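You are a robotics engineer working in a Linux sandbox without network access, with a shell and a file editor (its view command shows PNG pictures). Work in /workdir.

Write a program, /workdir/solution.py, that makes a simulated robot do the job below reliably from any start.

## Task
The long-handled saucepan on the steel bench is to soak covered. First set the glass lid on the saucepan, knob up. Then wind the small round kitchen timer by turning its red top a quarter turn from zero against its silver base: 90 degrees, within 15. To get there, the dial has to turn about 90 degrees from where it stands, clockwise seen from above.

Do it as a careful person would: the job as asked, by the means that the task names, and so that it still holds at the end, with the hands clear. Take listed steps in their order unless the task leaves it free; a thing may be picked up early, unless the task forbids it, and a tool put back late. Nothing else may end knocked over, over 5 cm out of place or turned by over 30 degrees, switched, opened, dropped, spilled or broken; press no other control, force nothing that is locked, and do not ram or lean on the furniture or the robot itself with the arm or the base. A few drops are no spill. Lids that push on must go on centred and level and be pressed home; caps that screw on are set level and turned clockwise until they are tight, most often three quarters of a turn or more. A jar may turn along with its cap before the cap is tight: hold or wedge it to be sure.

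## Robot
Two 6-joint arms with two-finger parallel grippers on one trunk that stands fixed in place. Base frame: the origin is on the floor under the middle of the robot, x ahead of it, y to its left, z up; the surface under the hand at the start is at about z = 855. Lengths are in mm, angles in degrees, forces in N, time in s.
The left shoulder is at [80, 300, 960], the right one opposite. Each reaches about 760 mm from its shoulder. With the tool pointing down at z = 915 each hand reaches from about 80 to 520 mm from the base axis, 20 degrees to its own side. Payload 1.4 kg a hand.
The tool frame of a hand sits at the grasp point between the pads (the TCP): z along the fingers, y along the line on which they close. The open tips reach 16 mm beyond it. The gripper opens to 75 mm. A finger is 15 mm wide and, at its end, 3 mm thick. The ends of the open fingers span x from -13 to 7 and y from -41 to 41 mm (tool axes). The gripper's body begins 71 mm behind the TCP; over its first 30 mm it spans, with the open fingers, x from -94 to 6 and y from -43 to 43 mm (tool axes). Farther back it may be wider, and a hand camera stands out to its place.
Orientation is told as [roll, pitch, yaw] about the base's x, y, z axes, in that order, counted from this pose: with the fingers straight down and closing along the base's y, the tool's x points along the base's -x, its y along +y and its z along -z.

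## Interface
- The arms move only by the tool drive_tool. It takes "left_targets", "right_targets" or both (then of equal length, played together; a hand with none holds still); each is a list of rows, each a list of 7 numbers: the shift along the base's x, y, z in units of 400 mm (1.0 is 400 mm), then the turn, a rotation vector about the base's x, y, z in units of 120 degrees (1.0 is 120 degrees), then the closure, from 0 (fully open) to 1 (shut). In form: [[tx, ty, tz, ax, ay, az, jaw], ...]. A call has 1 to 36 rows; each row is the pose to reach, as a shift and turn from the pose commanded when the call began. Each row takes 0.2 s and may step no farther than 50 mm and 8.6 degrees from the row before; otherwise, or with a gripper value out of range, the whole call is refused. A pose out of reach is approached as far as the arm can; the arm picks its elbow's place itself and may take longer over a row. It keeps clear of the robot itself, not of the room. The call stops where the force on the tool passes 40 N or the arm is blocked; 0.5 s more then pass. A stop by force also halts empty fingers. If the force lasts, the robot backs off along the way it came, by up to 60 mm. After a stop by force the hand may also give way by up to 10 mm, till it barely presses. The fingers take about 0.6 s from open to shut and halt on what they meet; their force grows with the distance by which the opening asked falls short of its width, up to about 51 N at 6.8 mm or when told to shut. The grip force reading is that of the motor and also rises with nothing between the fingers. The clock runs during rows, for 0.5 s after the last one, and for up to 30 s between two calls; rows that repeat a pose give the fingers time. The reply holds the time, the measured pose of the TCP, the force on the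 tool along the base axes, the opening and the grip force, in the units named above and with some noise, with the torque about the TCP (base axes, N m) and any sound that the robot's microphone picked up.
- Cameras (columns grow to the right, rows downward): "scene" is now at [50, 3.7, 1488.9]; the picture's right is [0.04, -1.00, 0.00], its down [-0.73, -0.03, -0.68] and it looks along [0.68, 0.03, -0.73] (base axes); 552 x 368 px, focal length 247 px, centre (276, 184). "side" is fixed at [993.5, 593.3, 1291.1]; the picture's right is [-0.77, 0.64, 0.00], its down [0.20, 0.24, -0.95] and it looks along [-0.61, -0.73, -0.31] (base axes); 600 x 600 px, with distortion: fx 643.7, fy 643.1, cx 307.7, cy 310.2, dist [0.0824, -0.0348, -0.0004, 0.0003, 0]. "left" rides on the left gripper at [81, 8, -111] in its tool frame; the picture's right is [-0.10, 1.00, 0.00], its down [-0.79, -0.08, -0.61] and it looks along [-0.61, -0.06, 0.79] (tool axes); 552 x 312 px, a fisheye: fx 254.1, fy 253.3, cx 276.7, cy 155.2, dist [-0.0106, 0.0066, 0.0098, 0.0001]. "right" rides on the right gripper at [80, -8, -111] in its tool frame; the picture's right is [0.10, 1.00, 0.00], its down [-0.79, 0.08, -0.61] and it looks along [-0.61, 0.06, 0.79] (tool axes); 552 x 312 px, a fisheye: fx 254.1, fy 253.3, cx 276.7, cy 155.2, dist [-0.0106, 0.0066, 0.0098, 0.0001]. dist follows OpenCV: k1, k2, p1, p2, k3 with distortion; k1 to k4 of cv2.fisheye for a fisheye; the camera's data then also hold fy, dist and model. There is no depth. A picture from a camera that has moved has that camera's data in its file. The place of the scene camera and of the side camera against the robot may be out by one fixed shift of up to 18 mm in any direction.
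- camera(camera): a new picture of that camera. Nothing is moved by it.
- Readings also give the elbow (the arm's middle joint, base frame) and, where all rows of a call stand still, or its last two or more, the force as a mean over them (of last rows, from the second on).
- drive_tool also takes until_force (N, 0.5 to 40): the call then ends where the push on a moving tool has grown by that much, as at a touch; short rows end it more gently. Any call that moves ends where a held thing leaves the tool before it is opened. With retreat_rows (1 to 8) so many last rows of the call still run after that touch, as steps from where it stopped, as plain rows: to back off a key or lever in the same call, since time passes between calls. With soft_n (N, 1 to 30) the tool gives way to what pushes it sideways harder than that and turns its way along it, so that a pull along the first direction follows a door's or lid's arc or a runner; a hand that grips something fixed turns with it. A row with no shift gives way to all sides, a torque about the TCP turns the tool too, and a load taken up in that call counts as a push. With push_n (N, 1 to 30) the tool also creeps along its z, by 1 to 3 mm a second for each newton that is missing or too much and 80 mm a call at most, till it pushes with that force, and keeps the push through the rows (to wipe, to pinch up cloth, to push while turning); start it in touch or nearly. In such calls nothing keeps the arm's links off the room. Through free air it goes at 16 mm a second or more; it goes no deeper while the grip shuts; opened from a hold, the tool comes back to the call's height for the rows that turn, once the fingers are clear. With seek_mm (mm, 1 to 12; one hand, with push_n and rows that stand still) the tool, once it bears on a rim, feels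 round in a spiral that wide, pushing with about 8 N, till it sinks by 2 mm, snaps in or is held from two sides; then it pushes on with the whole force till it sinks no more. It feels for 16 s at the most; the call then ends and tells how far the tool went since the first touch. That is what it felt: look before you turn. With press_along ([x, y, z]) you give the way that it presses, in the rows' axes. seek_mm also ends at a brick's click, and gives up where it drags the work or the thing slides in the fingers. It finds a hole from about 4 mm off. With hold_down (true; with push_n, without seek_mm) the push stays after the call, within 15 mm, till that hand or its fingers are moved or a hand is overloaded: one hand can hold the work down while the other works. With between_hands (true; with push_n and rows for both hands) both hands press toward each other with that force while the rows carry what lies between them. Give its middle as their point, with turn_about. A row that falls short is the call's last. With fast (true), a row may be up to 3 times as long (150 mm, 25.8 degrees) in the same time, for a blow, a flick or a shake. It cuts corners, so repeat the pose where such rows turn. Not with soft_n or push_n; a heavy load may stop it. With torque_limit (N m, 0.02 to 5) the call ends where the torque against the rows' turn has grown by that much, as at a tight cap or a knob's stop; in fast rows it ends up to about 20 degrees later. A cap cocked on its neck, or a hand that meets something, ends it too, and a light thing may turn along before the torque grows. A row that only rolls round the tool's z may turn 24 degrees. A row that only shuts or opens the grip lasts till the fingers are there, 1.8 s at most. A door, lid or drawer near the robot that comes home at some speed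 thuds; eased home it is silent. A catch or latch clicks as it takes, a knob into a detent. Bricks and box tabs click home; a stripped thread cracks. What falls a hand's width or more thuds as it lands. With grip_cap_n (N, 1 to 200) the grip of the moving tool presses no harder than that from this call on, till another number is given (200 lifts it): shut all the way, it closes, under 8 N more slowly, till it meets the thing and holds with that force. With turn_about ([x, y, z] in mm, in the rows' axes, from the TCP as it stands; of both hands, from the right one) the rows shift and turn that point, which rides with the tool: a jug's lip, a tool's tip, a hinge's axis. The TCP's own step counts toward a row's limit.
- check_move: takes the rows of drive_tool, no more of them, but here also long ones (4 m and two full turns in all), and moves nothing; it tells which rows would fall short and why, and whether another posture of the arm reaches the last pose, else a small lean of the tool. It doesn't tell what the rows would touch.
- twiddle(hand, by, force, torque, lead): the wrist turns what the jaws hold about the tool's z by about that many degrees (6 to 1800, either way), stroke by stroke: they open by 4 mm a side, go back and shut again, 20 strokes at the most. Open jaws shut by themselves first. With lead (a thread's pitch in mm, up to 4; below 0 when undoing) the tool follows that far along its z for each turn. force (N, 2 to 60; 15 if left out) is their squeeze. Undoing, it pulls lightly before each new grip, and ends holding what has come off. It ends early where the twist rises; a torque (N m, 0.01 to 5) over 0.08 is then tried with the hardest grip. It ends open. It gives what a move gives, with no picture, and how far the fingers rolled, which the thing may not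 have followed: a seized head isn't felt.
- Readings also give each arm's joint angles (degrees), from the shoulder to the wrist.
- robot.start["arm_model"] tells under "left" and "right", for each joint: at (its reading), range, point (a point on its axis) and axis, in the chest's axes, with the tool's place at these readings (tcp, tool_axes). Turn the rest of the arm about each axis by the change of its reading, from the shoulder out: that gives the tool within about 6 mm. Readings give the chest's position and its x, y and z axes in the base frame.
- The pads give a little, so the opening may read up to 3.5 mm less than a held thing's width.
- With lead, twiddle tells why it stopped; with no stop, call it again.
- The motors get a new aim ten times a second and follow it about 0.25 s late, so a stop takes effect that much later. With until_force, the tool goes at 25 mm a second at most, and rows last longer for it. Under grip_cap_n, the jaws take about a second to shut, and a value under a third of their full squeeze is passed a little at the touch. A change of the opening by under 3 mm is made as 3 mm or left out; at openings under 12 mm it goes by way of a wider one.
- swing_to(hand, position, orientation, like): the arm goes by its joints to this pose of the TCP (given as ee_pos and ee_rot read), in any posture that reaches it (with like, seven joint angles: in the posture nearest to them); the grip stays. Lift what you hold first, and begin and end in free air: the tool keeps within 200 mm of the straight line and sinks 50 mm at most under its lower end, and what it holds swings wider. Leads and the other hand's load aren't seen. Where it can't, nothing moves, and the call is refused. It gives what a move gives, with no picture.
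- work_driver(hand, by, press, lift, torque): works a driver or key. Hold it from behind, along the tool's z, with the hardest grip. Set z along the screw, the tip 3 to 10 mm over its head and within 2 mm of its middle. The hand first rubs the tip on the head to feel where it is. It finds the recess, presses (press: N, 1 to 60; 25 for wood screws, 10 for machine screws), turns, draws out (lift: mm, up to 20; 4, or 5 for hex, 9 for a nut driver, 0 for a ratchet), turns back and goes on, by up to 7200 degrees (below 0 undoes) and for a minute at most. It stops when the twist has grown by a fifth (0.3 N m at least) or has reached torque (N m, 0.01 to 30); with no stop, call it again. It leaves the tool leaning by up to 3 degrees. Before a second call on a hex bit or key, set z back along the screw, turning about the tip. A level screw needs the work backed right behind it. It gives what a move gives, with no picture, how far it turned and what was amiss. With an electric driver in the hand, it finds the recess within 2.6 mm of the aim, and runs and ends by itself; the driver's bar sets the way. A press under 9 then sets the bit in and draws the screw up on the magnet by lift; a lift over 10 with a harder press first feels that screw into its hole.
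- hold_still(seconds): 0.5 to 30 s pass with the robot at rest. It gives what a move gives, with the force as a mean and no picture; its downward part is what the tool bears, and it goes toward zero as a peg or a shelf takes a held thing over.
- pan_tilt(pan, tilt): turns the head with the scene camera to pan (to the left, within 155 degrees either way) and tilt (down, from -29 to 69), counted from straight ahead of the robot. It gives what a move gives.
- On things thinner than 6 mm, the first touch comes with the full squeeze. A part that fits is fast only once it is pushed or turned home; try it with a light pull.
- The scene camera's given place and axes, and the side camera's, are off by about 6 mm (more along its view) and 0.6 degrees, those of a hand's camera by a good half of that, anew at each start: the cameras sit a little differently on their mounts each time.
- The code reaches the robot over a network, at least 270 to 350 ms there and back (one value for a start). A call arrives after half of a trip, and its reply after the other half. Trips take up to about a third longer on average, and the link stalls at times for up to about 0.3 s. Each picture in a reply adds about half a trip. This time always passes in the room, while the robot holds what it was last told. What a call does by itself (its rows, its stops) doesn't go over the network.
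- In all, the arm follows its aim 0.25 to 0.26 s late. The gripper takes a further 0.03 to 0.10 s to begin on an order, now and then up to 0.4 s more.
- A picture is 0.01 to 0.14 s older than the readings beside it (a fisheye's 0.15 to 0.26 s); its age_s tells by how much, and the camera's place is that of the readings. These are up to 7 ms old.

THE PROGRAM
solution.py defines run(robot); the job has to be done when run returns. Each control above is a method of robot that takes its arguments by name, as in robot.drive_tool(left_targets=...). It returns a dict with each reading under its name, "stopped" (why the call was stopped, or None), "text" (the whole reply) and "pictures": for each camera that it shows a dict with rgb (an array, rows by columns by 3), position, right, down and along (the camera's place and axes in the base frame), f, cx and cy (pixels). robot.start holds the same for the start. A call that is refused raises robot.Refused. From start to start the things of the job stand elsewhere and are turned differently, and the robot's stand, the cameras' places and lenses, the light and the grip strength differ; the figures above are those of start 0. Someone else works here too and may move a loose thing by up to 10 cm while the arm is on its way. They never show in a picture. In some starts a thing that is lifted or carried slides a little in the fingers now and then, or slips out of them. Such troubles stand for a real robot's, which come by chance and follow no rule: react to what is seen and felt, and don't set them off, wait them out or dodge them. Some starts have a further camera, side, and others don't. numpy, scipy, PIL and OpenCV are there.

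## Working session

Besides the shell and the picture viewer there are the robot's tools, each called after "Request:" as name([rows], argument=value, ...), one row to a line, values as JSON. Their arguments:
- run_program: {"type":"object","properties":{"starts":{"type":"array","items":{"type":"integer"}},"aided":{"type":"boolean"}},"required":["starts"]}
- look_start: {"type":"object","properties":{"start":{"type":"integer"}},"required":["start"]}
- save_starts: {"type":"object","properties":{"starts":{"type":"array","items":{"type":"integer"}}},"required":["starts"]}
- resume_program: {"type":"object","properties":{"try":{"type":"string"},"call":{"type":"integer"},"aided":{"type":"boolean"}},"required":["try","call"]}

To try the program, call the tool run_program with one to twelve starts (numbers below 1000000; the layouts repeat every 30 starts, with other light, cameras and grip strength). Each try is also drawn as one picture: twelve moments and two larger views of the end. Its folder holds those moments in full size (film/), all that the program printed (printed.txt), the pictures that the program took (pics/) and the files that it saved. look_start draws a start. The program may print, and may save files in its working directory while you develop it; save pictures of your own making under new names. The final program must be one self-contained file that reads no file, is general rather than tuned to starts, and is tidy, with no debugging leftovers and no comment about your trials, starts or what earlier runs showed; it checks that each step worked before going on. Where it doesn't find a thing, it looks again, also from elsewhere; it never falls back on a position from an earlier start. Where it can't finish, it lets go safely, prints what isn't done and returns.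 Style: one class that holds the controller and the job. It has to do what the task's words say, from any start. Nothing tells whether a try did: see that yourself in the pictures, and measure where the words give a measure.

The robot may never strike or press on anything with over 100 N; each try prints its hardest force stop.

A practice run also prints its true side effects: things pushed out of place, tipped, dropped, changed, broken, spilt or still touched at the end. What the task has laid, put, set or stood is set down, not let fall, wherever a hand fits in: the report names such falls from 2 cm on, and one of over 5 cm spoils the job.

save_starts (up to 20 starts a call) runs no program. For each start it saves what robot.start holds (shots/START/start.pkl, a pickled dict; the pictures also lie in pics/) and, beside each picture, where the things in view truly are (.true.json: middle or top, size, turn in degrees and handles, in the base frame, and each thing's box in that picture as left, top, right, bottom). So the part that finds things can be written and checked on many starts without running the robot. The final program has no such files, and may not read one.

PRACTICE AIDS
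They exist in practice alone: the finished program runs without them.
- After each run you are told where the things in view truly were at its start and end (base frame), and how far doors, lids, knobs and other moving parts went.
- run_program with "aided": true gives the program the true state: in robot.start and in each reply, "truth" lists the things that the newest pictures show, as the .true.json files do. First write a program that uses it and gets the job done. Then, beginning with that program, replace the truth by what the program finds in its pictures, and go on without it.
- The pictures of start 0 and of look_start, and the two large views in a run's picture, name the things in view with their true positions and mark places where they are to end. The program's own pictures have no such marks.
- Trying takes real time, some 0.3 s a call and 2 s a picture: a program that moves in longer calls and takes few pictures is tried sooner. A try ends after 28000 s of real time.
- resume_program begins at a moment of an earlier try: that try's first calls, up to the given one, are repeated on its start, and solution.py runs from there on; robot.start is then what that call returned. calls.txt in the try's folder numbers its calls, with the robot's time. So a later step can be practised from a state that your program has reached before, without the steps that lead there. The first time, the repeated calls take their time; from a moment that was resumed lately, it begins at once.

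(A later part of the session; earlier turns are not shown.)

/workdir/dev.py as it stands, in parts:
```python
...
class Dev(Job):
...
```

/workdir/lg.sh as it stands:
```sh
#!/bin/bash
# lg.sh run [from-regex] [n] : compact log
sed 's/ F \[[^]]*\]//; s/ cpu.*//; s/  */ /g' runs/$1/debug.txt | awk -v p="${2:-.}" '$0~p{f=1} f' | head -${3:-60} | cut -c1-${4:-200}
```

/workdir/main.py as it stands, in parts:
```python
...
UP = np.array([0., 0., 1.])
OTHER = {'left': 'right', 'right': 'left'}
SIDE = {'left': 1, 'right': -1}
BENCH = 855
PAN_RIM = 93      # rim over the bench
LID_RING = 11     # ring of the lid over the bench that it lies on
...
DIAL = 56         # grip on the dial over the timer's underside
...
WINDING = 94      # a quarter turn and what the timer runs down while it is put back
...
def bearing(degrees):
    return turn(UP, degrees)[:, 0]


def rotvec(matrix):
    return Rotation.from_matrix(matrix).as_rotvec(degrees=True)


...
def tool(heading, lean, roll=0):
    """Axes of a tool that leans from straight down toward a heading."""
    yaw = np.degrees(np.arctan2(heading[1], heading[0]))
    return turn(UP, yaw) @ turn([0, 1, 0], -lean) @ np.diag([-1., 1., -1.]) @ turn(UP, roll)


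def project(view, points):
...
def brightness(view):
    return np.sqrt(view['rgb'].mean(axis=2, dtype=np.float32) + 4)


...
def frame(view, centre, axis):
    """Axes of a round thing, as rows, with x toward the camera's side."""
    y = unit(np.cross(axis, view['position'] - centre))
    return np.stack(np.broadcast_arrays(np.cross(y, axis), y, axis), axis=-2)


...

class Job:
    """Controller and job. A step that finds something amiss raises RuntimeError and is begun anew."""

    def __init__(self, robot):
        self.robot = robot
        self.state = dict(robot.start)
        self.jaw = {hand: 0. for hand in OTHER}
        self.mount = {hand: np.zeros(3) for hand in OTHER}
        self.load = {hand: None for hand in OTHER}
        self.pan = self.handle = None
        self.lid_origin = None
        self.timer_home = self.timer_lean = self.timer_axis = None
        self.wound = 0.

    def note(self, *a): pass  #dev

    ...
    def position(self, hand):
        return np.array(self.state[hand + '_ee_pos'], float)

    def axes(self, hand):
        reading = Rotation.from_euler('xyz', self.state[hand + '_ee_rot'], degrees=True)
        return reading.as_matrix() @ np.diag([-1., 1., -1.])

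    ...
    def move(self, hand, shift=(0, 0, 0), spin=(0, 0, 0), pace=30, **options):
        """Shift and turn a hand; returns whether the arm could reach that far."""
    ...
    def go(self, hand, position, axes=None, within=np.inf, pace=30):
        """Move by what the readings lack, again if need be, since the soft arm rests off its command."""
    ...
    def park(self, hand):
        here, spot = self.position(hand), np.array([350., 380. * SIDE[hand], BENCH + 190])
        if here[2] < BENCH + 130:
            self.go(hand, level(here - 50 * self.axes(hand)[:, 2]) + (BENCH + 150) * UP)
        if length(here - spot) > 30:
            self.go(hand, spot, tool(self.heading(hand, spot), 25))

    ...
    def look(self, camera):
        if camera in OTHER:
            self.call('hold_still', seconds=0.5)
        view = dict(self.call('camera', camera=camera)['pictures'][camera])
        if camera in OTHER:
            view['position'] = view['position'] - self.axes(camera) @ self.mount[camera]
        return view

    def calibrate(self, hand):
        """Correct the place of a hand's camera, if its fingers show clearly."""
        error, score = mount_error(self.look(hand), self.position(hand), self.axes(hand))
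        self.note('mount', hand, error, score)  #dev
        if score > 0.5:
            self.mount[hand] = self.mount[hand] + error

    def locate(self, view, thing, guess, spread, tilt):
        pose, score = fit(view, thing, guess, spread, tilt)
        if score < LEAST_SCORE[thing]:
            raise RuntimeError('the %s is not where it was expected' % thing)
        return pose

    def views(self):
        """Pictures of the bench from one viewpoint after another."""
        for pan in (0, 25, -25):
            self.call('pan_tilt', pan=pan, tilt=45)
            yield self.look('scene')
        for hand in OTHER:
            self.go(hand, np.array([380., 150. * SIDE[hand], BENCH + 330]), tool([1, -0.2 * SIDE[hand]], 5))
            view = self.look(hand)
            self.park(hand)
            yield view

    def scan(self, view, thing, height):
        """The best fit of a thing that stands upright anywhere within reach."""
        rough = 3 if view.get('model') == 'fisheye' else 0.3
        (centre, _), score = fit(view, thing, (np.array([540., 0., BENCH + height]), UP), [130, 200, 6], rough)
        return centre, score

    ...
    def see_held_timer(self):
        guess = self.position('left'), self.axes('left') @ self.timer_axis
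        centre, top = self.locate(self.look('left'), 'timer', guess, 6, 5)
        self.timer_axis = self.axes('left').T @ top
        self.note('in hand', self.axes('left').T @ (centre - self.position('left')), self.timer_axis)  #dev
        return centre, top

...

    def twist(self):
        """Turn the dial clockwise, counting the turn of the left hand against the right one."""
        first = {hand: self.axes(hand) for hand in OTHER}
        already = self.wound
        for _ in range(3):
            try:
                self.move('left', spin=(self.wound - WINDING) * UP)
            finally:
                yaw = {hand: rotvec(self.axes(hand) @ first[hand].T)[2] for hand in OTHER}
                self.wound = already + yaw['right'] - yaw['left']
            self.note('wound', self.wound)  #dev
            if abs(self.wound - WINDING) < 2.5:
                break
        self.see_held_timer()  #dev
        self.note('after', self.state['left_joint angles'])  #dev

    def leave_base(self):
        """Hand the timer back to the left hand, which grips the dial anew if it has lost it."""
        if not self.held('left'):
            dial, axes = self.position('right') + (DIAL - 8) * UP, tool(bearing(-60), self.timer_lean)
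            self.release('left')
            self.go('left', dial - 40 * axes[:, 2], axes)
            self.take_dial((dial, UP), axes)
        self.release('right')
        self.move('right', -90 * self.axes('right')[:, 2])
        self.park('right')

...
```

View /workdir/v/a.png

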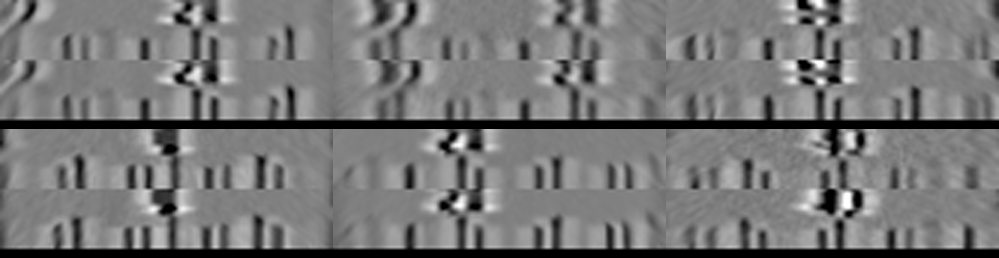

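```bash
cd /workdir; cp main.py main_v23.py; python - <<'E'
s=open('main.py').read()
s=s.replace('''

class Job:''','''

def dial_marks(view, timer):
    """The scale on the near side of the dial, unrolled anticlockwise at one column a degree."""
    centre, top = timer
    x, y, _ = frame(view, centre, top)
    azimuth = np.radians(np.arange(-55, 56))[:, None]
    points = centre + 30.7 * (np.cos(azimuth) * x + np.sin(azimuth) * y) - np.arange(10, 20, 0.5)[:, None, None] * top
    strip = cv2.remap(brightness(view), project(view, points).astype(np.float32), None, cv2.INTER_CUBIC)
    return strip - cv2.blur(strip, (15, 1))


def slippage(before, after):
    """How far the dial has stayed behind the hand whose camera saw these marks, if they tell it clearly."""
    match = cv2.matchTemplate(after, before[2:-2, 5:60], cv2.TM_CCOEFF_NORMED).max(axis=0)
    lag = match.argmax() - 5
    return lag if lag > 3 and match.max() > 0.7 else 0


class Job:''')
s=s.replace('''        guess = self.position('left'), self.axes('left') @ self.timer_axis
        centre, top = self.locate(self.look('left'), 'timer', guess, 6, 5)
        self.timer_axis = self.axes('left').T @ top
''','''        view = self.look('left')
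        centre, top = self.locate(view, 'timer', (self.position('left'), self.axes('left') @ self.timer_axis), 6, 5)
        self.timer_axis, self.marks = self.axes('left').T @ top, dial_marks(view, (centre, top))
''')
s=s.replace("self.timer_home = self.timer_lean = self.timer_axis = None","self.timer_home = self.timer_lean = self.timer_axis = self.marks = None")
a=s.index("    def twist(self):");b=s.index("    def leave_base")
s=s[:a]+'''    def twist(self):
        """Turn the dial clockwise, counting the turn of the left hand against the right one, less any slippage."""
        first = {hand: self.axes(hand) for hand in OTHER}
        already, marks = self.wound, self.marks
        for _ in range(3):
            try:
                self.move('left', spin=(self.wound - WINDING) * UP)
            finally:
                yaw = {hand: rotvec(self.axes(hand) @ first[hand].T)[2] for hand in OTHER}
                self.wound = already + yaw['right'] - yaw['left']
            self.note('wound', self.wound)  #dev
            if abs(self.wound - WINDING) < 2.5:
                break
        self.see_held_timer()
        self.wound -= slippage(marks, self.marks)
        self.note('after', self.wound, cv2.matchTemplate(self.marks, marks[2:-2, 5:60], cv2.TM_CCOEFF_NORMED).max(), self.state['left_joint angles'])  #dev

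'''+s[b:]
open('main.py','w').write(s)
E
./lg.sh 018_start8 "knob slipped" 42 230
```

```text
 # SETBACK the knob slipped out of the right hand
38 64.7 right [0. 0. 0.] [0. 0. 0.] 0.0 -> [ 433.5 -158.5 954.5] [0.4, -64.8, 18.2] 74.4 | lid [425.0, -159.0, 884.0] 0 pan [580. 50.] tim [381.0, 37.0, 872.0] 0 0.0 
39 66.4 right [-42.9 -14.5 50.5] [0. 0. 0.] 0.0 -> [ 391.4 -172.9 1000.3] [0.0, -64.4, 18.7] 74.4 | lid [425.0, -159.0, 884.0] 0 pan [580. 50.] tim [381.0, 37.0, 872.0] 0 0.0 
40 69.0 right [ -41.4 -207.1 44.7] [ -1.1 40. -32.8] 0.0 -> [ 348.2 -377.1 1049.4] [0.4, -25.6, -15.9] 74.4 | lid [425.0, -159.0, 884.0] 0 pan [580. 50.] tim [381.0, 37.0, 872.0] 0 0.0 
41 71.9 left [-82.6 247.6 -33.8] [ 1.2 15. 39.1] 0.0 -> [ 353.2 378.5 1046.9] [0.2, -25.6, 15.2] 75.2 | lid [425.0, -159.0, 884.0] 0 pan [580. 50.] tim [381.0, 37.0, 872.0] 0 0.0 
 # fit scene 9 saucepan score 0.75 [581.4 62.7 948.1] off [41.4 62.7 0.1] tip 0.3
 # fit scene 9 lid score 0.77 [ 421.9 -145.9 871.4] off [-118.2 -145.9 5.4] tip 0.1
44 78.0 left [ 82.5 -249.6 31.2] [ -1.4 -14.6 -39.6] 0.0 -> [ 430.5 134.7 1076.9] [-0.3, -39.2, -23.7] 75.2 | lid [425.0, -159.0, 884.0] 0 pan [580. 50.] tim [381.0, 37.0, 872.0] 0 0.0 
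45 80.7 right [-13.9 194.2 -82.3] [ 0.7 -16.6 38.5] 0.0 -> [ 334.6 -185.8 968.3] [-0.2, -41.4, 23.1] 74.4 | lid [425.0, -159.0, 884.0] 0 pan [580. 50.] tim [381.0, 37.0, 872.0] 0 0.0 
 # fit right 10 lid score 0.76 [ 420.3 -157.4 862.3] off [ -1.5 -11.6 -9.1] tip 1.9
48 85.4 right [ 44.9 11.1 -47. ] [ 7.5 -18.1 -1.5] 0.0 -> [ 380.2 -173. 921.9] [0.0, -61.2, 21.7] 74.4 | lid [425.0, -159.0, 884.0] 0 pan [580. 50.] tim [381.0, 37.0, 872.0] 0 0.0 
 # fit right 11 knob score 0.78 [ 424.3 -159.1 861.9] off [ 4. -1.7 -0.4] tip 0.6
51 89.2 right [ 45.6 13.2 -19. ] [-0.1 0.2 -0.7] 0.0 -> [ 420.5 -160.1 898.8] [-0.2, -60.4, 21.3] 74.4 | lid [425.0, -159.0, 884.0] 0 pan [580. 50.] tim [381.0, 37.0, 872.0] 0 0.0 
52 90.5 right [5.3 0.2 4. ] [ 0.3 -0.5 -0.2] 0.0 -> [ 427.6 -161.3 903.1] [-0.1, -61.2, 20.6] 74.4 | lid [425.0, -159.0, 884.0] 0 pan [580. 50.] tim [381.0, 37.0, 872.0] 0 0.0 
 # fit right 12 knob score 0.79 [ 423. -161. 862.6] off [-1.4 -1.9 0.7] tip 2.3
55 93.9 right [-2. 0.5 0.3] [-0. 0.2 0.3] 0.0 -> [ 427.6 -160.7 903.4] [-0.1, -61.2, 20.7] 74.4 | lid [425.0, -159.0, 884.0] 0 pan [580. 50.] tim [381.0, 37.0, 872.0] 0 0.0 
56 95.5 right [0. 0. 0.] [0. 0. 0.] 1.0 -> [ 426.8 -160.5 902.5] [0.0, -61.0, 21.1] 40.0 | lid [425.0, -159.0, 884.0] 0 pan [580. 50.] tim [381.0, 37.0, 872.0] 0 0.0 
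 # fit left 13 saucepan score 0.76 [580.4 36.1 966.7] off [ -1. -26.6 18.6] tip 3.0
59 99.8 right [ 5.6 2.1 35. ] [ 1.1 -2.8 -0. ] 1.0 -> [ 420.4 -163.2 914.3] [0.1, -59.1, 21.0] 40.4 | lid [418.0, -162.0, 895.0] 1 pan [580. 50.] tim [381.0, 37.0, 872.0] 0 0.0 
60 101.1 right [0. 0. 5.] [0. 0. 0.] 1.0 -> [ 420.3 -163.3 918.4] [0.1, -59.1, 21.0] 40.4 | lid [418.0, -162.0, 899.0] 1 pan [580. 50.] tim [381.0, 37.0, 872.0] 0 0.0 
61 103.2 right [ 0. 0. 129.6] [0. 0. 0.] 1.0 -> [ 425.8 -162.3 1046.9] [0.1, -59.1, 21.0] 39.6 | lid [421.0, -160.0, 1027.0] 3 pan [580. 50.] tim [381.0, 37.0, 872.0] 0 0.0 
 # lay right flat 61.0 pitch -4.0 short 5
62 106.0 right [133.9 191. -7.9] [-1. 1.8 12.2] 1.0 -> [ 561.7 26.7 1042.6] [-0.2, -58.1, 32.8] 36.0 | lid [549.0, 30.0, 1018.0] 18 pan [580. 50.] tim [381.0, 37.0, 872.0] 0 0.0 
 # fit left 14 saucepan score 0.61 [580.5 36. 966.6] off [ 0.1 -0.1 -0.1] tip 0.1
 # fit left 14 held lid score 0.27 [ 545. 23.1 1017. ] off [-19.6 -1.4 -2.7] tip 20.0
 # SETBACK the held lid is not where it was expected
65 111.4 right [-134.9 -187.2 0. ] [ 1.4 -2.5 -11.5] 1.0 -> [ 428. -158. 1046.3] [-0.6, -60.8, 22.1] 34.8 | lid [416.0, -152.0, 1023.0] 24 pan [580. 50.] tim [381.0, 37.0, 872.0] 0 0.0 
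66 113.5 right [ -1.2 -2.5 -125.8] [ 0.3 -0.1 -0.5] 1.0 -> [ 427.4 -158.5 934.7] [-0.5, -63.1, 21.8] 34.8 | lid [414.0, -153.0, 912.0] 22 pan [580. 50.] tim [381.0, 37.0, 872.0] 0 0.0 
67 115.0 right [-0.3 -1. -5. ] [0. 0. 0.] 1.0 -> [ 428.9 -157.9 934.2] [-0.5, -64.2, 21.8] 34.8 | lid [416.0, -153.0, 911.0] 22 pan [580. 50.] tim [381.0, 37.0, 872.0] 0 0.0 
68 116.5 right [-0. -0. -5.] [0. 0. 0.] 1.0 -> [ 431. -156.9 933.4] [-0.6, -65.2, 21.9] 34.8 | lid [417.0, -152.0, 911.0] 21 pan [580. 50.] tim [381.0, 37.0, 872.0] 0 0.0 
69 117.9 right [-0. -0. -5.] [0. 0. 0.] 1.0 -> [ 433.8 -155.7 932.7] [-0.6, -66.1, 21.9] 34.8 | lid [419.0, -152.0, 910.0] 20 pan [580. 50.] tim [381.0, 37.0, 872.0] 0 0.0 
70 119.4 right [-0. -0. -5.] [0. 0. 0.] 1.0 -> [ 435.9 -154.8 931.6] [-0.6, -67.0, 22.0] 34.4 | lid [421.0, -151.0, 909.0] 20 pan [580. 50.] tim [381.0, 37.0, 872.0] 0 0.0 
71 121.2 right [-0. -0. -5.] [0. 0. 0.] 1.0 -> [ 438.5 -155. 928.8] [-1.1, -67.7, 22.7] 0.0 | lid [422.0, -181.0, 887.0] 2 pan [580. 50.] tim [381.0, 37.0, 872.0] 0 0.0 stopped in row 3 (right hand): the held thing left the tool; 
 # SETBACK the knob slipped out of the right hand
72 122.9 right [0. 0. 0.] [0. 0. 0.] 0.0 -> [ 439. -154.6 930.2] [-1.2, -67.9, 22.8] 74.8 | lid [422.0, -180.0, 884.0] 0 pan [580. 50.] tim [381.0, 37.0, 872.0] 0 0.0 
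73 124.5 right [-43.1 -17. 74.8] [0. 0. 0.] 0.0 -> [ 394.9 -172.3 1000.4] [-1.2, -67.5, 22.8] 74.8 | lid [422.0, -180.0, 884.0] 0 pan [580. 50.] tim [381.0, 37.0, 872.0] 0 0.0 
74 127.2 right [ -44.9 -207.7 44.6] [ -1.9 43.2 -35.5] 0.0 -> [ 349.3 -378.9 1048.6] [0.1, -25.5, -15.6] 74.8 | lid [422.0, -180.0, 884.0] 0 pan [580. 50.] tim [381.0, 37.0, 872.0] 0 0.0 
75 130.1 left [-81.7 246.4 -33.5] [ 1.3 14.6 39.2] 0.0 -> [ 350.7 379.6 1046.4] [0.0, -25.9, 15.4] 75.2 | lid [422.0, -180.0, 884.0] 0 pan [580. 50.] tim [381.0, 37.0, 872.0] 0 0.0 
 # fit scene 15 saucepan score 0.76 [581.1 62.6 948.5] off [41.1 62.6 0.5] tip 0.3
 # fit scene 15 lid score 0.75 [ 419.4 -167.1 871.2] off [-120.6 -167.1 5.2] tip 0.1
78 136.2 left [ 84.8 -250.6 32.2] [ -1.1 -14.3 -39.7] 0.0 -> [ 432.7 130.1 1076.5] [-0.1, -39.0, -23.9] 75.2 | lid [422.0, -180.0, 884.0] 0 pan [580. 50.] tim [381.0, 37.0, 872.0] 0 0.0 
79 138.6 right [-19.2 178.8 -81.7] [ 0.6 -16.8 35.5] 0.0 -> [ 330.8 -200.7 968.2] [0.3, -41.6, 20.1] 74.8 | lid [422.0, -180.0, 884.0] 0 pan [580. 50.] tim [381.0, 37.0, 872.0] 0 0.0 
```

```bash
cd /workdir; python - <<'E'
s=open('main.py').read()
s=s.replace("self.go(hand, np.array([380., 150. * SIDE[hand], BENCH + 330]), tool([1, -0.2 * SIDE[hand]], 5))","self.go(hand, np.array([390., 170. * SIDE[hand], BENCH + 220]), tool(bearing(-35 * SIDE[hand]), 25))")
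open('main.py','w').write(s)
E
cat x3.py; cat > x4.py <<'E'

def run(robot):
    j = Dev(robot)
    try:
        for hand in OTHER: j.calibrate(hand)
        for hand in OTHER: j.park(hand)
        for view in j.views():
            out = []
            for thing, h in (('saucepan', PAN_RIM), ('lid', LID_RING), ('timer', DIAL)):
                c, sc = j.scan(view, thing, h); out.append('%s %.2f' % (c[:2].round(), sc))
            print(view['cam'], *out)
    except Exception: print(traceback.format_exc()[-900:])
    finally: pickle.dump(j.shots, open('shots.pkl', 'wb'))
E
cat main.py dev.py x4.py > solution.py
```

```text
def run(robot):
    j = Dev(robot)
    try:
        for h in OTHER: j.calibrate(h)
        for h in OTHER: j.park(h)
        j.find_pan_and_lid()
        print(j.succeeds(5, j.wind_timer))
    except Exception: print(traceback.format_exc()[-900:])
    finally: pickle.dump(j.shots, open('shots.pkl', 'wb'))
```

Request:
run_program(starts=[2,7,10], aided=true)

```text
start 2: the program ran to its end; ended at 40 s after 22 calls; force stops 0; side effects: none; picture: runs/024_start2/film.png
truly, at the start (base frame, mm): saucepan lid middle [570.0, -220.0, 884.0], turned -90.0 degrees; saucepan middle [630.0, -83.0, 904.0], turned -90.0 degrees; dial middle [480.0, 186.0, 903.0], turned to 0.0 degrees (shut 0.0, open 355.0); kitchen timer middle [480.0, 186.0, 872.0], turned 113.0 degrees; cutlery drawer middle [564.0, -475.0, 680.0], slid to 0.0 (shut 0.0, open 400.0); sponge middle [670.0, 530.0, 871.0]; utensil drawer middle [569.0, -5.0, 704.0], slid to 0.0 (shut 0.0, open 400.0); carrot end middle [785.0, 225.0, 863.0], turned -10.0 degrees; scouring pad middle [800.0, -240.0, 860.0], turned -90.0 degrees; carrot end middle [825.0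, 210.0, 863.0], turned -90.0 degrees; steam pan middle [760.0, -560.0, 905.0], turned -90.0 degrees
truly, at the end (base frame, mm): saucepan lid middle [570.0, -220.0, 884.0], turned -90.0 degrees; saucepan middle [630.0, -83.0, 904.0], turned -90.0 degrees; dial middle [480.0, 186.0, 903.0], turned to 0.0 degrees (shut 0.0, open 355.0); kitchen timer middle [480.0, 186.0, 872.0], turned 113.0 degrees; sponge middle [670.0, 530.0, 871.0]; cutlery drawer middle [564.0, -475.0, 680.0], slid to 0.0 (shut 0.0, open 400.0)
truly, parts that move: dial turns from 0 (shut) to 355 (open) degrees: 0 at the start, 0 to 0 on the way, 0 at the end; cutlery drawer slides from 0 (shut) to 400 (open) mm: 0 at the start, 0 to 0 on the way, 0 at the end; utensil drawer slides from 0 (shut) to 400 (open) mm: 0 at the start, 0 to 0 on the way, 0 at the end
scene [630.  -5.] 0.73 [ 567. -224.] 0.64 [490. 187.] 0.84
scene [629.  -7.] 0.78 [ 565. -226.] 0.65 [489. 182.] 0.89
scene [630.  -2.] 0.74 [ 569. -222.] 0.61 [490. 189.] 0.85
left [630.  -2.] 0.76 [ 585. -259.] 0.28 [480. 178.] 0.88
right [630.   4.] 0.74 [ 566. -211.] 0.66 [483. 198.] 0.80

start 7: the program ran to its end; ended at 38 s after 22 calls; force stops 0; side effects: none; picture: runs/024_start7/film.png
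truly, at the start (base frame, mm): saucepan lid middle [570.0, -220.0, 884.0], turned -90.0 degrees; saucepan middle [630.0, -83.0, 904.0], turned -90.0 degrees; dial middle [472.0, 144.0, 903.0], turned to 0.0 degrees (shut 0.0, open 355.0); kitchen timer middle [472.0, 144.0, 872.0], turned 2.0 degrees; cutlery drawer middle [564.0, -475.0, 680.0], slid to 0.0 (shut 0.0, open 400.0); sponge middle [670.0, 530.0, 871.0]; utensil drawer middle [569.0, -5.0, 704.0], slid to 0.0 (shut 0.0, open 400.0); carrot end middle [785.0, 225.0, 863.0], turned -10.0 degrees; scouring pad middle [800.0, -240.0, 860.0], turned -90.0 degrees; carrot end middle [825.0, 210.0, 863.0], turned -90.0 degrees; steam pan middle [760.0, -560.0, 905.0], turned -90.0 degrees
truly, at the end (base frame, mm): saucepan lid middle [570.0, -220.0, 884.0], turned -90.0 degrees; saucepan middle [630.0, -83.0, 904.0], turned -90.0 degrees; dial middle [472.0, 144.0, 903.0], turned to 0.0 degrees (shut 0.0, open 355.0); kitchen timer middle [472.0, 144.0, 872.0], turned 2.0 degrees; sponge middle [670.0, 530.0, 871.0]; cutlery drawer middle [564.0, -475.0, 680.0], slid to 0.0 (shut 0.0, open 400.0)
truly, parts that move: dial turns from 0 (shut) to 355 (open) degrees: 0 at the start, 0 to 0 on the way, 0 at the end; cutlery drawer slides from 0 (shut) to 400 (open) mm: 0 at the start, 0 to 0 on the way, 0 at the end; utensil drawer slides from 0 (shut) to 400 (open) mm: 0 at the start, 0 to 0 on the way, 0 at the end
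scene [643.  -7.] 0.71 [ 576. -227.] 0.63 [490. 139.] 0.83
scene [640.  -7.] 0.76 [ 576. -225.] 0.63 [492. 140.] 0.83
scene [640.  -8.] 0.73 [ 576. -227.] 0.65 [492. 140.] 0.83
left [630.   2.] 0.73 [ 563. -210.] 0.32 [475. 147.] 0.87
right [626.   1.] 0.69 [ 563. -217.] 0.59 [467. 149.] 0.83

start 10: the program ran to its end; ended at 39 s after 22 calls; force stops 0; side effects: none; picture: runs/024_start10/film.png
truly, at the start (base frame, mm): saucepan lid middle [570.0, -120.0, 884.0], turned -90.0 degrees; saucepan middle [630.0, 17.0, 904.0], turned -90.0 degrees; dial middle [416.0, 213.0, 903.0], turned to 0.0 degrees (shut 0.0, open 355.0); kitchen timer middle [416.0, 213.0, 872.0], turned -106.0 degrees; cutlery drawer middle [564.0, -375.0, 680.0], slid to 0.0 (shut 0.0, open 400.0); utensil drawer middle [569.0, 95.0, 704.0], slid to 0.0 (shut 0.0, open 400.0); carrot end middle [785.0, 325.0, 863.0], turned -10.0 degrees; steam pan middle [760.0, -460.0, 905.0], turned -90.0 degrees; sponge middle [670.0, 630.0, 871.0]; carrot end middle [825.0, 310.0, 863.0], turned -90.0 degrees; scouring pad middle [800.0, -140.0, 860.0], turned -90.0 degrees
truly, at the end (base frame, mm): saucepan lid middle [570.0, -120.0, 884.0], turned -90.0 degrees; saucepan middle [630.0, 17.0, 904.0], turned -90.0 degrees; dial middle [416.0, 213.0, 903.0], turned to 0.0 degrees (shut 0.0, open 355.0); kitchen timer middle [416.0, 213.0, 872.0], turned -106.0 degrees; cutlery drawer middle [564.0, -375.0, 680.0], slid to 0.0 (shut 0.0, open 400.0); sponge middle [670.0, 630.0, 871.0]; steam pan middle [760.0, -460.0, 905.0], turned -90.0 degrees
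truly, parts that move: dial turns from 0 (shut) to 355 (open) degrees: 0 at the start, 0 to 0 on the way, 0 at the end; cutlery drawer slides from 0 (shut) to 400 (open) mm: 0 at the start, 0 to 0 on the way, 0 at the end; utensil drawer slides from 0 (shut) to 400 (open) mm: 0 at the start, 0 to 0 on the way, 0 at the end
scene [642. 109.] 0.69 [ 576. -113.] 0.64 [430. 226.] 0.75
scene [639. 107.] 0.67 [ 573. -113.] 0.57 [430. 225.] 0.76
scene [643. 110.] 0.69 [ 577. -113.] 0.64 [430. 227.] 0.73
left [629.  85.] 0.57 [ 570. -141.] 0.30 [747.  34.] 0.35
right [615. 109.] 0.44 [ 572. -114.] 0.68 [398. 214.] 0.81
```

```bash
cd /workdir; cat main.py dev.py > solution.py
```

```text
(no output)
```

Request:
run_program(starts=[30,32,34,35,37,39,40,43,46,48], aided=true)

```text
start 30: the program ran to its end; ended at 179 s after 112 calls; force stops 0; side effects: none; picture: runs/025_start30/film.png
truly, at the start (base frame, mm): saucepan lid middle [570.0, -220.0, 884.0], turned -90.0 degrees; saucepan middle [630.0, -83.0, 904.0], turned -90.0 degrees; dial middle [561.0, 158.0, 903.0], turned to 0.0 degrees (shut 0.0, open 355.0); kitchen timer middle [561.0, 158.0, 872.0], turned -51.0 degrees; cutlery drawer middle [564.0, -475.0, 680.0], slid to 0.0 (shut 0.0, open 400.0); sponge middle [670.0, 530.0, 871.0]; utensil drawer middle [569.0, -5.0, 704.0], slid to 0.0 (shut 0.0, open 400.0); carrot end middle [785.0, 225.0, 863.0], turned -10.0 degrees; scouring pad middle [800.0, -240.0, 860.0], turned -90.0 degrees; carrot end middle [825.0, 210.0, 863.0], turned -90.0 degrees; steam pan middle [760.0, -560.0, 905.0], turned -90.0 degrees
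truly, at the end (base frame, mm): saucepan lid middle [640.0, 4.0, 971.0], turned -72.0 degrees; saucepan middle [636.0, -79.0, 904.0], turned -92.0 degrees; dial middle [560.0, 161.0, 903.0], turned to 91.6 degrees (shut 0.0, open 355.0); kitchen timer middle [560.0, 161.0, 872.0], turned -49.0 degrees; sponge middle [670.0, 530.0, 871.0]; cutlery drawer middle [564.0, -475.0, 680.0], slid to 0.0 (shut 0.0, open 400.0)
truly, parts that move: dial turns from 0 (shut) to 355 (open) degrees: 0 at the start, 0 to 93.2 on the way, 91.6 at the end; cutlery drawer slides from 0 (shut) to 400 (open) mm: 0 at the start, 0 to 0 on the way, 0 at the end; utensil drawer slides from 0 (shut) to 400 (open) mm: 0 at the start, 0 to 0 on the way, 0 at the end; towel drawer slides from 0 (shut) to 400 (open) mm: 0 at the start, 0 to 0 on the way, 0 at the end; sanitiser pump slides from 0 (shut) to 20 (open) mm: -0 at the start, -0 to -0 on the way, -0 at the end; dish soap pump slides from 0 (shut) to 20 (open) mm: -0 at the start, -0 to -0 on the way, -0 at the end
Done: the lid is on and the timer is wound.

start 32: the program ran to its end; ended at 266 s after 168 calls; force stops 0; side effects: none; picture: runs/025_start32/film.png
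truly, at the start (base frame, mm): saucepan lid middle [570.0, -220.0, 884.0], turned -90.0 degrees; saucepan middle [630.0, -83.0, 904.0], turned -90.0 degrees; dial middle [480.0, 186.0, 903.0], turned to 0.0 degrees (shut 0.0, open 355.0); kitchen timer middle [480.0, 186.0, 872.0], turned 113.0 degrees; cutlery drawer middle [564.0, -475.0, 680.0], slid to 0.0 (shut 0.0, open 400.0); sponge middle [670.0, 530.0, 871.0]; utensil drawer middle [569.0, -5.0, 704.0], slid to 0.0 (shut 0.0, open 400.0); carrot end middle [785.0, 225.0, 863.0], turned -10.0 degrees; scouring pad middle [800.0, -240.0, 860.0], turned -90.0 degrees; steam pan middle [760.0, -560.0, 905.0], turned -90.0 degrees
truly, at the end (base frame, mm): saucepan lid middle [643.0, 7.0, 970.0], turned -61.0 degrees; saucepan middle [643.0, -77.0, 904.0], turned -90.0 degrees; dial middle [481.0, 192.0, 903.0], turned to 91.2 degrees (shut 0.0, open 355.0); kitchen timer middle [481.0, 192.0, 872.0], turned 115.0 degrees; sponge middle [670.0, 530.0, 871.0]; cutlery drawer middle [564.0, -475.0, 680.0], slid to 0.0 (shut 0.0, open 400.0)
truly, parts that move: dial turns from 0 (shut) to 355 (open) degrees: 0 at the start, 0 to 92.9 on the way, 91.2 at the end; cutlery drawer slides from 0 (shut) to 400 (open) mm: 0 at the start, 0 to 0 on the way, 0 at the end; utensil drawer slides from 0 (shut) to 400 (open) mm: 0 at the start, 0 to 0 on the way, 0 at the end; sanitiser pump slides from 0 (shut) to 20 (open) mm: -0 at the start, -0 to -0 on the way, -0 at the end; dish soap pump slides from 0 (shut) to 20 (open) mm: -0 at the start, -0 to -0 on the way, -0 at the end; towel drawer slides from 0 (shut) to 400 (open) mm: 0 at the start, 0 to 0 on the way, 0 at the end
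Setback: the lid has moved
Setback: the saucepan is not where it was expected
Done: the lid is on and the timer is wound.

start 34: the program ran to its end; ended at 276 s after 172 calls; force stops 0; side effects: none; picture: runs/025_start34/film.png
truly, at the start (base frame, mm): saucepan lid middle [570.0, -170.0, 884.0], turned -90.0 degrees; saucepan middle [630.0, -33.0, 904.0], turned -90.0 degrees; dial middle [429.0, 177.0, 903.0], turned to 0.0 degrees (shut 0.0, open 355.0); kitchen timer middle [429.0, 177.0, 872.0], turned 37.0 degrees; cutlery drawer middle [564.0, -425.0, 680.0], slid to 0.0 (shut 0.0, open 400.0); utensil drawer middle [569.0, 45.0, 704.0], slid to 0.0 (shut 0.0, open 400.0); carrot end middle [785.0, 275.0, 863.0], turned -10.0 degrees; sponge middle [670.0, 580.0, 871.0]; steam pan middle [760.0, -510.0, 905.0], turned -90.0 degrees; scouring pad middle [800.0, -190.0, 860.0], turned -90.0 degrees; carrot end middle [825.0, 260.0, 863.0], turned -90.0 degrees
truly, at the end (base frame, mm): saucepan lid middle [631.0, 50.0, 970.0], turned -67.0 degrees; saucepan middle [630.0, -33.0, 904.0], turned -90.0 degrees; dial middle [438.0, 171.0, 903.0], turned to 90.8 degrees (shut 0.0, open 355.0); kitchen timer middle [438.0, 171.0, 872.0], turned 36.0 degrees; sponge middle [670.0, 580.0, 871.0]; cutlery drawer middle [564.0, -425.0, 680.0], slid to 0.0 (shut 0.0, open 400.0)
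truly, parts that move: dial turns from 0 (shut) to 355 (open) degrees: 0 at the start, 0 to 92.4 on the way, 90.8 at the end; cutlery drawer slides from 0 (shut) to 400 (open) mm: 0 at the start, 0 to 0 on the way, 0 at the end; utensil drawer slides from 0 (shut) to 400 (open) mm: 0 at the start, 0 to 0 on the way, 0 at the end; sanitiser pump slides from 0 (shut) to 20 (open) mm: -0 at the start, -0 to -0 on the way, -0 at the end; dish soap pump slides from 0 (shut) to 20 (open) mm: -0 at the start, -0 to -0 on the way, -0 at the end; towel drawer slides from 0 (shut) to 400 (open) mm: 0 at the start, 0 to 0 on the way, 0 at the end
Setback: the lid has moved
Setback: the knob slipped out of the right hand
Setback: the knob slipped out of the right hand
Done: the lid is on and the timer is wound.

start 35: the program ran to its end; ended at 245 s after 163 calls; force stops 0; side effects: none; picture: runs/025_start35/film.png
truly, at the start (base frame, mm): saucepan lid middle [570.0, -170.0, 884.0], turned -90.0 degrees; saucepan middle [630.0, -33.0, 904.0], turned -90.0 degrees; dial middle [381.0, 161.0, 903.0], turned to 0.0 degrees (shut 0.0, open 355.0); kitchen timer middle [381.0, 161.0, 872.0], turned -138.0 degrees; cutlery drawer middle [564.0, -425.0, 680.0], slid to 0.0 (shut 0.0, open 400.0); utensil drawer middle [569.0, 45.0, 704.0], slid to 0.0 (shut 0.0, open 400.0); sponge middle [670.0, 580.0, 871.0]; carrot end middle [785.0, 275.0, 863.0], turned -10.0 degrees; steam pan middle [760.0, -510.0, 905.0], turned -90.0 degrees; scouring pad middle [800.0, -190.0, 860.0], turned -90.0 degrees; carrot end middle [825.0, 260.0, 863.0], turned -90.0 degrees
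truly, at the end (base frame, mm): saucepan lid middle [641.0, 45.0, 971.0], turned -74.0 degrees; saucepan middle [639.0, -37.0, 904.0], turned -90.0 degrees; dial middle [387.0, 160.0, 903.0], turned to 90.0 degrees (shut 0.0, open 355.0); kitchen timer middle [387.0, 160.0, 872.0], turned -135.0 degrees; sponge middle [670.0, 580.0, 871.0]; cutlery drawer middle [564.0, -425.0, 680.0], slid to 0.0 (shut 0.0, open 400.0)
truly, parts that move: dial turns from 0 (shut) to 355 (open) degrees: 0 at the start, 0 to 91.6 on the way, 90 at the end; cutlery drawer slides from 0 (shut) to 400 (open) mm: 0 at the start, 0 to 0 on the way, 0 at the end; utensil drawer slides from 0 (shut) to 400 (open) mm: 0 at the start, 0 to 0 on the way, 0 at the end; towel drawer slides from 0 (shut) to 400 (open) mm: 0 at the start, 0 to 0 on the way, 0 at the end; sanitiser pump slides from 0 (shut) to 20 (open) mm: -0 at the start, -0 to -0 on the way, -0 at the end; dish soap pump slides from 0 (shut) to 20 (open) mm: -0 at the start, -0 to -0 on the way, -0 at the end
Done: the lid is on and the timer is wound.

start 37: the program ran to its end; ended at 176 s after 112 calls; force stops 0; side effects: none; picture: runs/025_start37/film.png
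truly, at the start (base frame, mm): saucepan lid middle [570.0, -220.0, 884.0], turned -90.0 degrees; saucepan middle [630.0, -83.0, 904.0], turned -90.0 degrees; dial middle [472.0, 144.0, 903.0], turned to 0.0 degrees (shut 0.0, open 355.0); kitchen timer middle [472.0, 144.0, 872.0], turned 2.0 degrees; cutlery drawer middle [564.0, -475.0, 680.0], slid to 0.0 (shut 0.0, open 400.0); sponge middle [670.0, 530.0, 871.0]; utensil drawer middle [569.0, -5.0, 704.0], slid to 0.0 (shut 0.0, open 400.0); carrot end middle [785.0, 225.0, 863.0], turned -10.0 degrees; scouring pad middle [800.0, -240.0, 860.0], turned -90.0 degrees; carrot end middle [825.0, 210.0, 863.0], turned -90.0 degrees; steam pan middle [760.0, -560.0, 905.0], turned -90.0 degrees
truly, at the end (base frame, mm): saucepan lid middle [641.0, 8.0, 970.0], turned -72.0 degrees; saucepan middle [639.0, -76.0, 904.0], turned -91.0 degrees; dial middle [473.0, 146.0, 903.0], turned to 91.1 degrees (shut 0.0, open 355.0); kitchen timer middle [473.0, 146.0, 872.0], turned -1.0 degrees; sponge middle [670.0, 530.0, 871.0]; cutlery drawer middle [564.0, -475.0, 680.0], slid to 0.0 (shut 0.0, open 400.0)
truly, parts that move: dial turns from 0 (shut) to 355 (open) degrees: 0 at the start, 0 to 92.6 on the way, 91.1 at the end; cutlery drawer slides from 0 (shut) to 400 (open) mm: 0 at the start, 0 to 0 on the way, 0 at the end; utensil drawer slides from 0 (shut) to 400 (open) mm: 0 at the start, 0 to 0 on the way, 0 at the end; towel drawer slides from 0 (shut) to 400 (open) mm: 0 at the start, 0 to 0 on the way, 0 at the end; sanitiser pump slides from 0 (shut) to 20 (open) mm: -0 at the start, -0 to -0 on the way, -0 at the end; dish soap pump slides from 0 (shut) to 20 (open) mm: -0 at the start, -0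 to -0 on the way, -0 at the end
Done: the lid is on and the timer is wound.

start 39: the program ran to its end; ended at 208 s after 128 calls; force stops 0; side effects: none; picture: runs/025_start39/film.png
truly, at the start (base frame, mm): saucepan lid middle [570.0, -120.0, 884.0], turned -90.0 degrees; saucepan middle [630.0, 17.0, 904.0], turned -90.0 degrees; dial middle [451.0, 68.0, 903.0], turned to 0.0 degrees (shut 0.0, open 355.0); kitchen timer middle [451.0, 68.0, 872.0], turned 43.0 degrees; cutlery drawer middle [564.0, -375.0, 680.0], slid to 0.0 (shut 0.0, open 400.0); utensil drawer middle [569.0, 95.0, 704.0], slid to 0.0 (shut 0.0, open 400.0); carrot end middle [785.0, 325.0, 863.0], turned -10.0 degrees; steam pan middle [760.0, -460.0, 905.0], turned -90.0 degrees; carrot end middle [825.0, 310.0, 863.0], turned -90.0 degrees; sponge middle [670.0, 630.0, 871.0]; scouring pad middle [800.0, -140.0, 860.0], turned -90.0 degrees
truly, at the end (base frame, mm): saucepan lid middle [631.0, 100.0, 970.0], turned -80.0 degrees; saucepan middle [630.0, 17.0, 904.0], turned -90.0 degrees; dial middle [449.0, 71.0, 903.0], turned to 91.1 degrees (shut 0.0, open 355.0); kitchen timer middle [449.0, 71.0, 872.0], turned 43.0 degrees; cutlery drawer middle [564.0, -375.0, 680.0], slid to 0.0 (shut 0.0, open 400.0); sponge middle [670.0, 630.0, 871.0]; steam pan middle [760.0, -460.0, 905.0], turned -90.0 degrees
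truly, parts that move: dial turns from 0 (shut) to 355 (open) degrees: 0 at the start, 0 to 92.7 on the way, 91.1 at the end; cutlery drawer slides from 0 (shut) to 400 (open) mm: 0 at the start, 0 to 0 on the way, 0 at the end; utensil drawer slides from 0 (shut) to 400 (open) mm: 0 at the start, 0 to 0 on the way, 0 at the end; towel drawer slides from 0 (shut) to 400 (open) mm: 0 at the start, 0 to 0 on the way, 0 at the end; sanitiser pump slides from 0 (shut) to 20 (open) mm: -0 at the start, -0 to -0 on the way, -0 at the end; dish soap pump slides from 0 (shut) to 20 (open) mm: -0 at the start, -0 to -0 on the way, -0 at the end
Setback: the dial slipped out of the left hand
Done: the lid is on and the timer is wound.

start 40: the program ran to its end; ended at 273 s after 179 calls; force stops 0; side effects: none; picture: runs/025_start40/film.png
truly, at the start (base frame, mm): saucepan lid middle [570.0, -120.0, 884.0], turned -90.0 degrees; saucepan middle [630.0, 17.0, 904.0], turned -90.0 degrees; dial middle [416.0, 213.0, 903.0], turned to 0.0 degrees (shut 0.0, open 355.0); kitchen timer middle [416.0, 213.0, 872.0], turned -106.0 degrees; cutlery drawer middle [564.0, -375.0, 680.0], slid to 0.0 (shut 0.0, open 400.0); utensil drawer middle [569.0, 95.0, 704.0], slid to 0.0 (shut 0.0, open 400.0); carrot end middle [785.0, 325.0, 863.0], turned -10.0 degrees; steam pan middle [760.0, -460.0, 905.0], turned -90.0 degrees; carrot end middle [825.0, 310.0, 863.0], turned -90.0 degrees; sponge middle [670.0, 630.0, 871.0]; scouring pad middle [800.0, -140.0, 860.0], turned -90.0 degrees
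truly, at the end (base frame, mm): saucepan lid middle [630.0, 99.0, 970.0], turned -80.0 degrees; saucepan middle [630.0, 17.0, 904.0], turned -90.0 degrees; dial middle [416.0, 213.0, 903.0], turned to 91.0 degrees (shut 0.0, open 355.0); kitchen timer middle [416.0, 213.0, 872.0], turned -107.0 degrees; cutlery drawer middle [564.0, -375.0, 680.0], slid to 0.0 (shut 0.0, open 400.0); sponge middle [670.0, 630.0, 871.0]; steam pan middle [760.0, -460.0, 905.0], turned -90.0 degrees
truly, parts that move: dial turns from 0 (shut) to 355 (open) degrees: 0 at the start, 0 to 92.5 on the way, 91 at the end; cutlery drawer slides from 0 (shut) to 400 (open) mm: 0 at the start, 0 to 0 on the way, 0 at the end; utensil drawer slides from 0 (shut) to 400 (open) mm: 0 at the start, 0 to 0 on the way, 0 at the end; towel drawer slides from 0 (shut) to 400 (open) mm: 0 at the start, 0 to 0 on the way, 0 at the end; sanitiser pump slides from 0 (shut) to 20 (open) mm: -0 at the start, -0 to -0 on the way, -0 at the end; dish soap pump slides from 0 (shut) to 20 (open) mm: -0 at the start, -0 to -0 on the way, -0 at the end
Setback: the knob slipped out of the right hand
Setback: the knob slipped out of the right hand
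Setback: the knob slipped out of the right hand
Done: the lid is on and the timer is wound.

start 43: the program ran to its end; ended at 184 s after 120 calls; force stops 0; side effects: none; picture: runs/025_start43/film.png
truly, at the start (base frame, mm): saucepan lid middle [570.0, -220.0, 884.0], turned -90.0 degrees; saucepan middle [630.0, -83.0, 904.0], turned -90.0 degrees; dial middle [393.0, 147.0, 903.0], turned to 0.0 degrees (shut 0.0, open 355.0); kitchen timer middle [393.0, 147.0, 872.0], turned 24.0 degrees; cutlery drawer middle [564.0, -475.0, 680.0], slid to 0.0 (shut 0.0, open 400.0); sponge middle [670.0, 530.0, 871.0]; utensil drawer middle [569.0, -5.0, 704.0], slid to 0.0 (shut 0.0, open 400.0); carrot end middle [785.0, 225.0, 863.0], turned -10.0 degrees; scouring pad middle [800.0, -240.0, 860.0], turned -90.0 degrees; carrot end middle [825.0, 210.0, 863.0], turned -90.0 degrees; steam pan middle [760.0, -560.0, 905.0], turned -90.0 degrees
truly, at the end (base frame, mm): saucepan lid middle [642.0, 5.0, 971.0], turned -71.0 degrees; saucepan middle [638.0, -77.0, 904.0], turned -93.0 degrees; dial middle [392.0, 147.0, 903.0], turned to 90.4 degrees (shut 0.0, open 355.0); kitchen timer middle [392.0, 147.0, 872.0], turned 26.0 degrees; sponge middle [670.0, 530.0, 871.0]; cutlery drawer middle [564.0, -475.0, 680.0], slid to 0.0 (shut 0.0, open 400.0)
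truly, parts that move: dial turns from 0 (shut) to 355 (open) degrees: 0 at the start, 0 to 91.9 on the way, 90.4 at the end; cutlery drawer slides from 0 (shut) to 400 (open) mm: 0 at the start, 0 to 0 on the way, 0 at the end; utensil drawer slides from 0 (shut) to 400 (open) mm: 0 at the start, 0 to 0 on the way, 0 at the end; towel drawer slides from 0 (shut) to 400 (open) mm: 0 at the start, 0 to 0 on the way, 0 at the end; sanitiser pump slides from 0 (shut) to 20 (open) mm: -0 at the start, -0 to -0 on the way, -0 at the end; dish soap pump slides from 0 (shut) to 20 (open) mm: -0 at the start, -0 to -0 on the way, -0 at the end
Done: the lid is on and the timer is wound.

start 46: the program ran to its end; ended at 213 s after 136 calls; force stops 0; side effects: none; picture: runs/025_start46/film.png
truly, at the start (base frame, mm): saucepan lid middle [520.0, -170.0, 884.0], turned -90.0 degrees; saucepan middle [580.0, -33.0, 904.0], turned -90.0 degrees; dial middle [427.0, 165.0, 903.0], turned to 0.0 degrees (shut 0.0, open 355.0); kitchen timer middle [427.0, 165.0, 872.0], turned 134.0 degrees; cutlery drawer middle [514.0, -425.0, 680.0], slid to 0.0 (shut 0.0, open 400.0); utensil drawer middle [519.0, 45.0, 704.0], slid to 0.0 (shut 0.0, open 400.0); carrot end middle [735.0, 275.0, 863.0], turned -10.0 degrees; sponge middle [620.0, 580.0, 871.0]; scouring pad middle [750.0, -190.0, 860.0], turned -90.0 degrees; steam pan middle [710.0, -510.0, 905.0], turned -90.0 degrees; carrot end middle [775.0, 260.0, 863.0], turned -90.0 degrees; carrot end middle [800.0, 220.0, 863.0], turned -50.0 degrees
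truly, at the end (base frame, mm): saucepan lid middle [590.0, 57.0, 971.0], turned -72.0 degrees; saucepan middle [587.0, -27.0, 904.0], turned -91.0 degrees; dial middle [429.0, 166.0, 903.0], turned to 90.1 degrees (shut 0.0, open 355.0); kitchen timer middle [429.0, 166.0, 872.0], turned 134.0 degrees; sponge middle [620.0, 580.0, 871.0]; cutlery drawer middle [514.0, -425.0, 680.0], slid to 0.0 (shut 0.0, open 400.0); steam pan middle [710.0, -510.0, 905.0], turned -90.0 degrees; carrot end middle [735.0, 275.0, 863.0], turned -10.0 degrees
truly, parts that move: dial turns from 0 (shut) to 355 (open) degrees: 0 at the start, 0 to 91.6 on the way, 90.1 at the end; cutlery drawer slides from 0 (shut) to 400 (open) mm: 0 at the start, 0 to 0 on the way, 0 at the end; utensil drawer slides from 0 (shut) to 400 (open) mm: 0 at the start, 0 to 0 on the way, 0 at the end; towel drawer slides from 0 (shut) to 400 (open) mm: 0 at the start, 0 to 0 on the way, 0 at the end; sanitiser pump slides from 0 (shut) to 20 (open) mm: -0 at the start, -0 to -0 on the way, -0 at the end; dish soap pump slides from 0 (shut) to 20 (open) mm: -0 at the start, -0 to -0 on the way, -0 at the end
Setback: the knob slipped out of the right hand
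Done: the lid is on and the timer is wound.

start 48: the program ran to its end; ended at 198 s after 125 calls; force stops 0; side effects: none; picture: runs/025_start48/film.png
truly, at the start (base frame, mm): saucepan lid middle [570.0, -170.0, 884.0], turned -90.0 degrees; saucepan middle [630.0, -33.0, 904.0], turned -90.0 degrees; dial middle [525.0, 274.0, 903.0], turned to 0.0 degrees (shut 0.0, open 355.0); kitchen timer middle [525.0, 274.0, 872.0], turned 44.0 degrees; cutlery drawer middle [564.0, -425.0, 680.0], slid to 0.0 (shut 0.0, open 400.0); utensil drawer middle [569.0, 45.0, 704.0], slid to 0.0 (shut 0.0, open 400.0); carrot end middle [785.0, 275.0, 863.0], turned -10.0 degrees; sponge middle [670.0, 580.0, 871.0]; steam pan middle [760.0, -510.0, 905.0], turned -90.0 degrees; scouring pad middle [800.0, -190.0, 860.0], turned -90.0 degrees; carrot end middle [825.0, 260.0, 863.0], turned -90.0 degrees
truly, at the end (base frame, mm): saucepan lid middle [631.0, 52.0, 971.0], turned -79.0 degrees; saucepan middle [630.0, -33.0, 904.0], turned -90.0 degrees; dial middle [527.0, 273.0, 903.0], turned to 90.8 degrees (shut 0.0, open 355.0); kitchen timer middle [527.0, 273.0, 872.0], turned 44.0 degrees; sponge middle [670.0, 580.0, 871.0]; cutlery drawer middle [564.0, -425.0, 680.0], slid to 0.0 (shut 0.0, open 400.0)
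truly, parts that move: dial turns from 0 (shut) to 355 (open) degrees: 0 at the start, 0 to 92.2 on the way, 90.8 at the end; cutlery drawer slides from 0 (shut) to 400 (open) mm: 0 at the start, 0 to 0 on the way, 0 at the end; utensil drawer slides from 0 (shut) to 400 (open) mm: 0 at the start, 0 to 0 on the way, 0 at the end; towel drawer slides from 0 (shut) to 400 (open) mm: 0 at the start, 0 to 0 on the way, 0 at the end; sanitiser pump slides from 0 (shut) to 20 (open) mm: -0 at the start, -0 to -0 on the way, -0 at the end; dish soap pump slides from 0 (shut) to 20 (open) mm: -0 at the start, -0 to -0 on the way, -0 at the end
Setback: the knob is not where it was expected
Done: the lid is on and the timer is wound.
```

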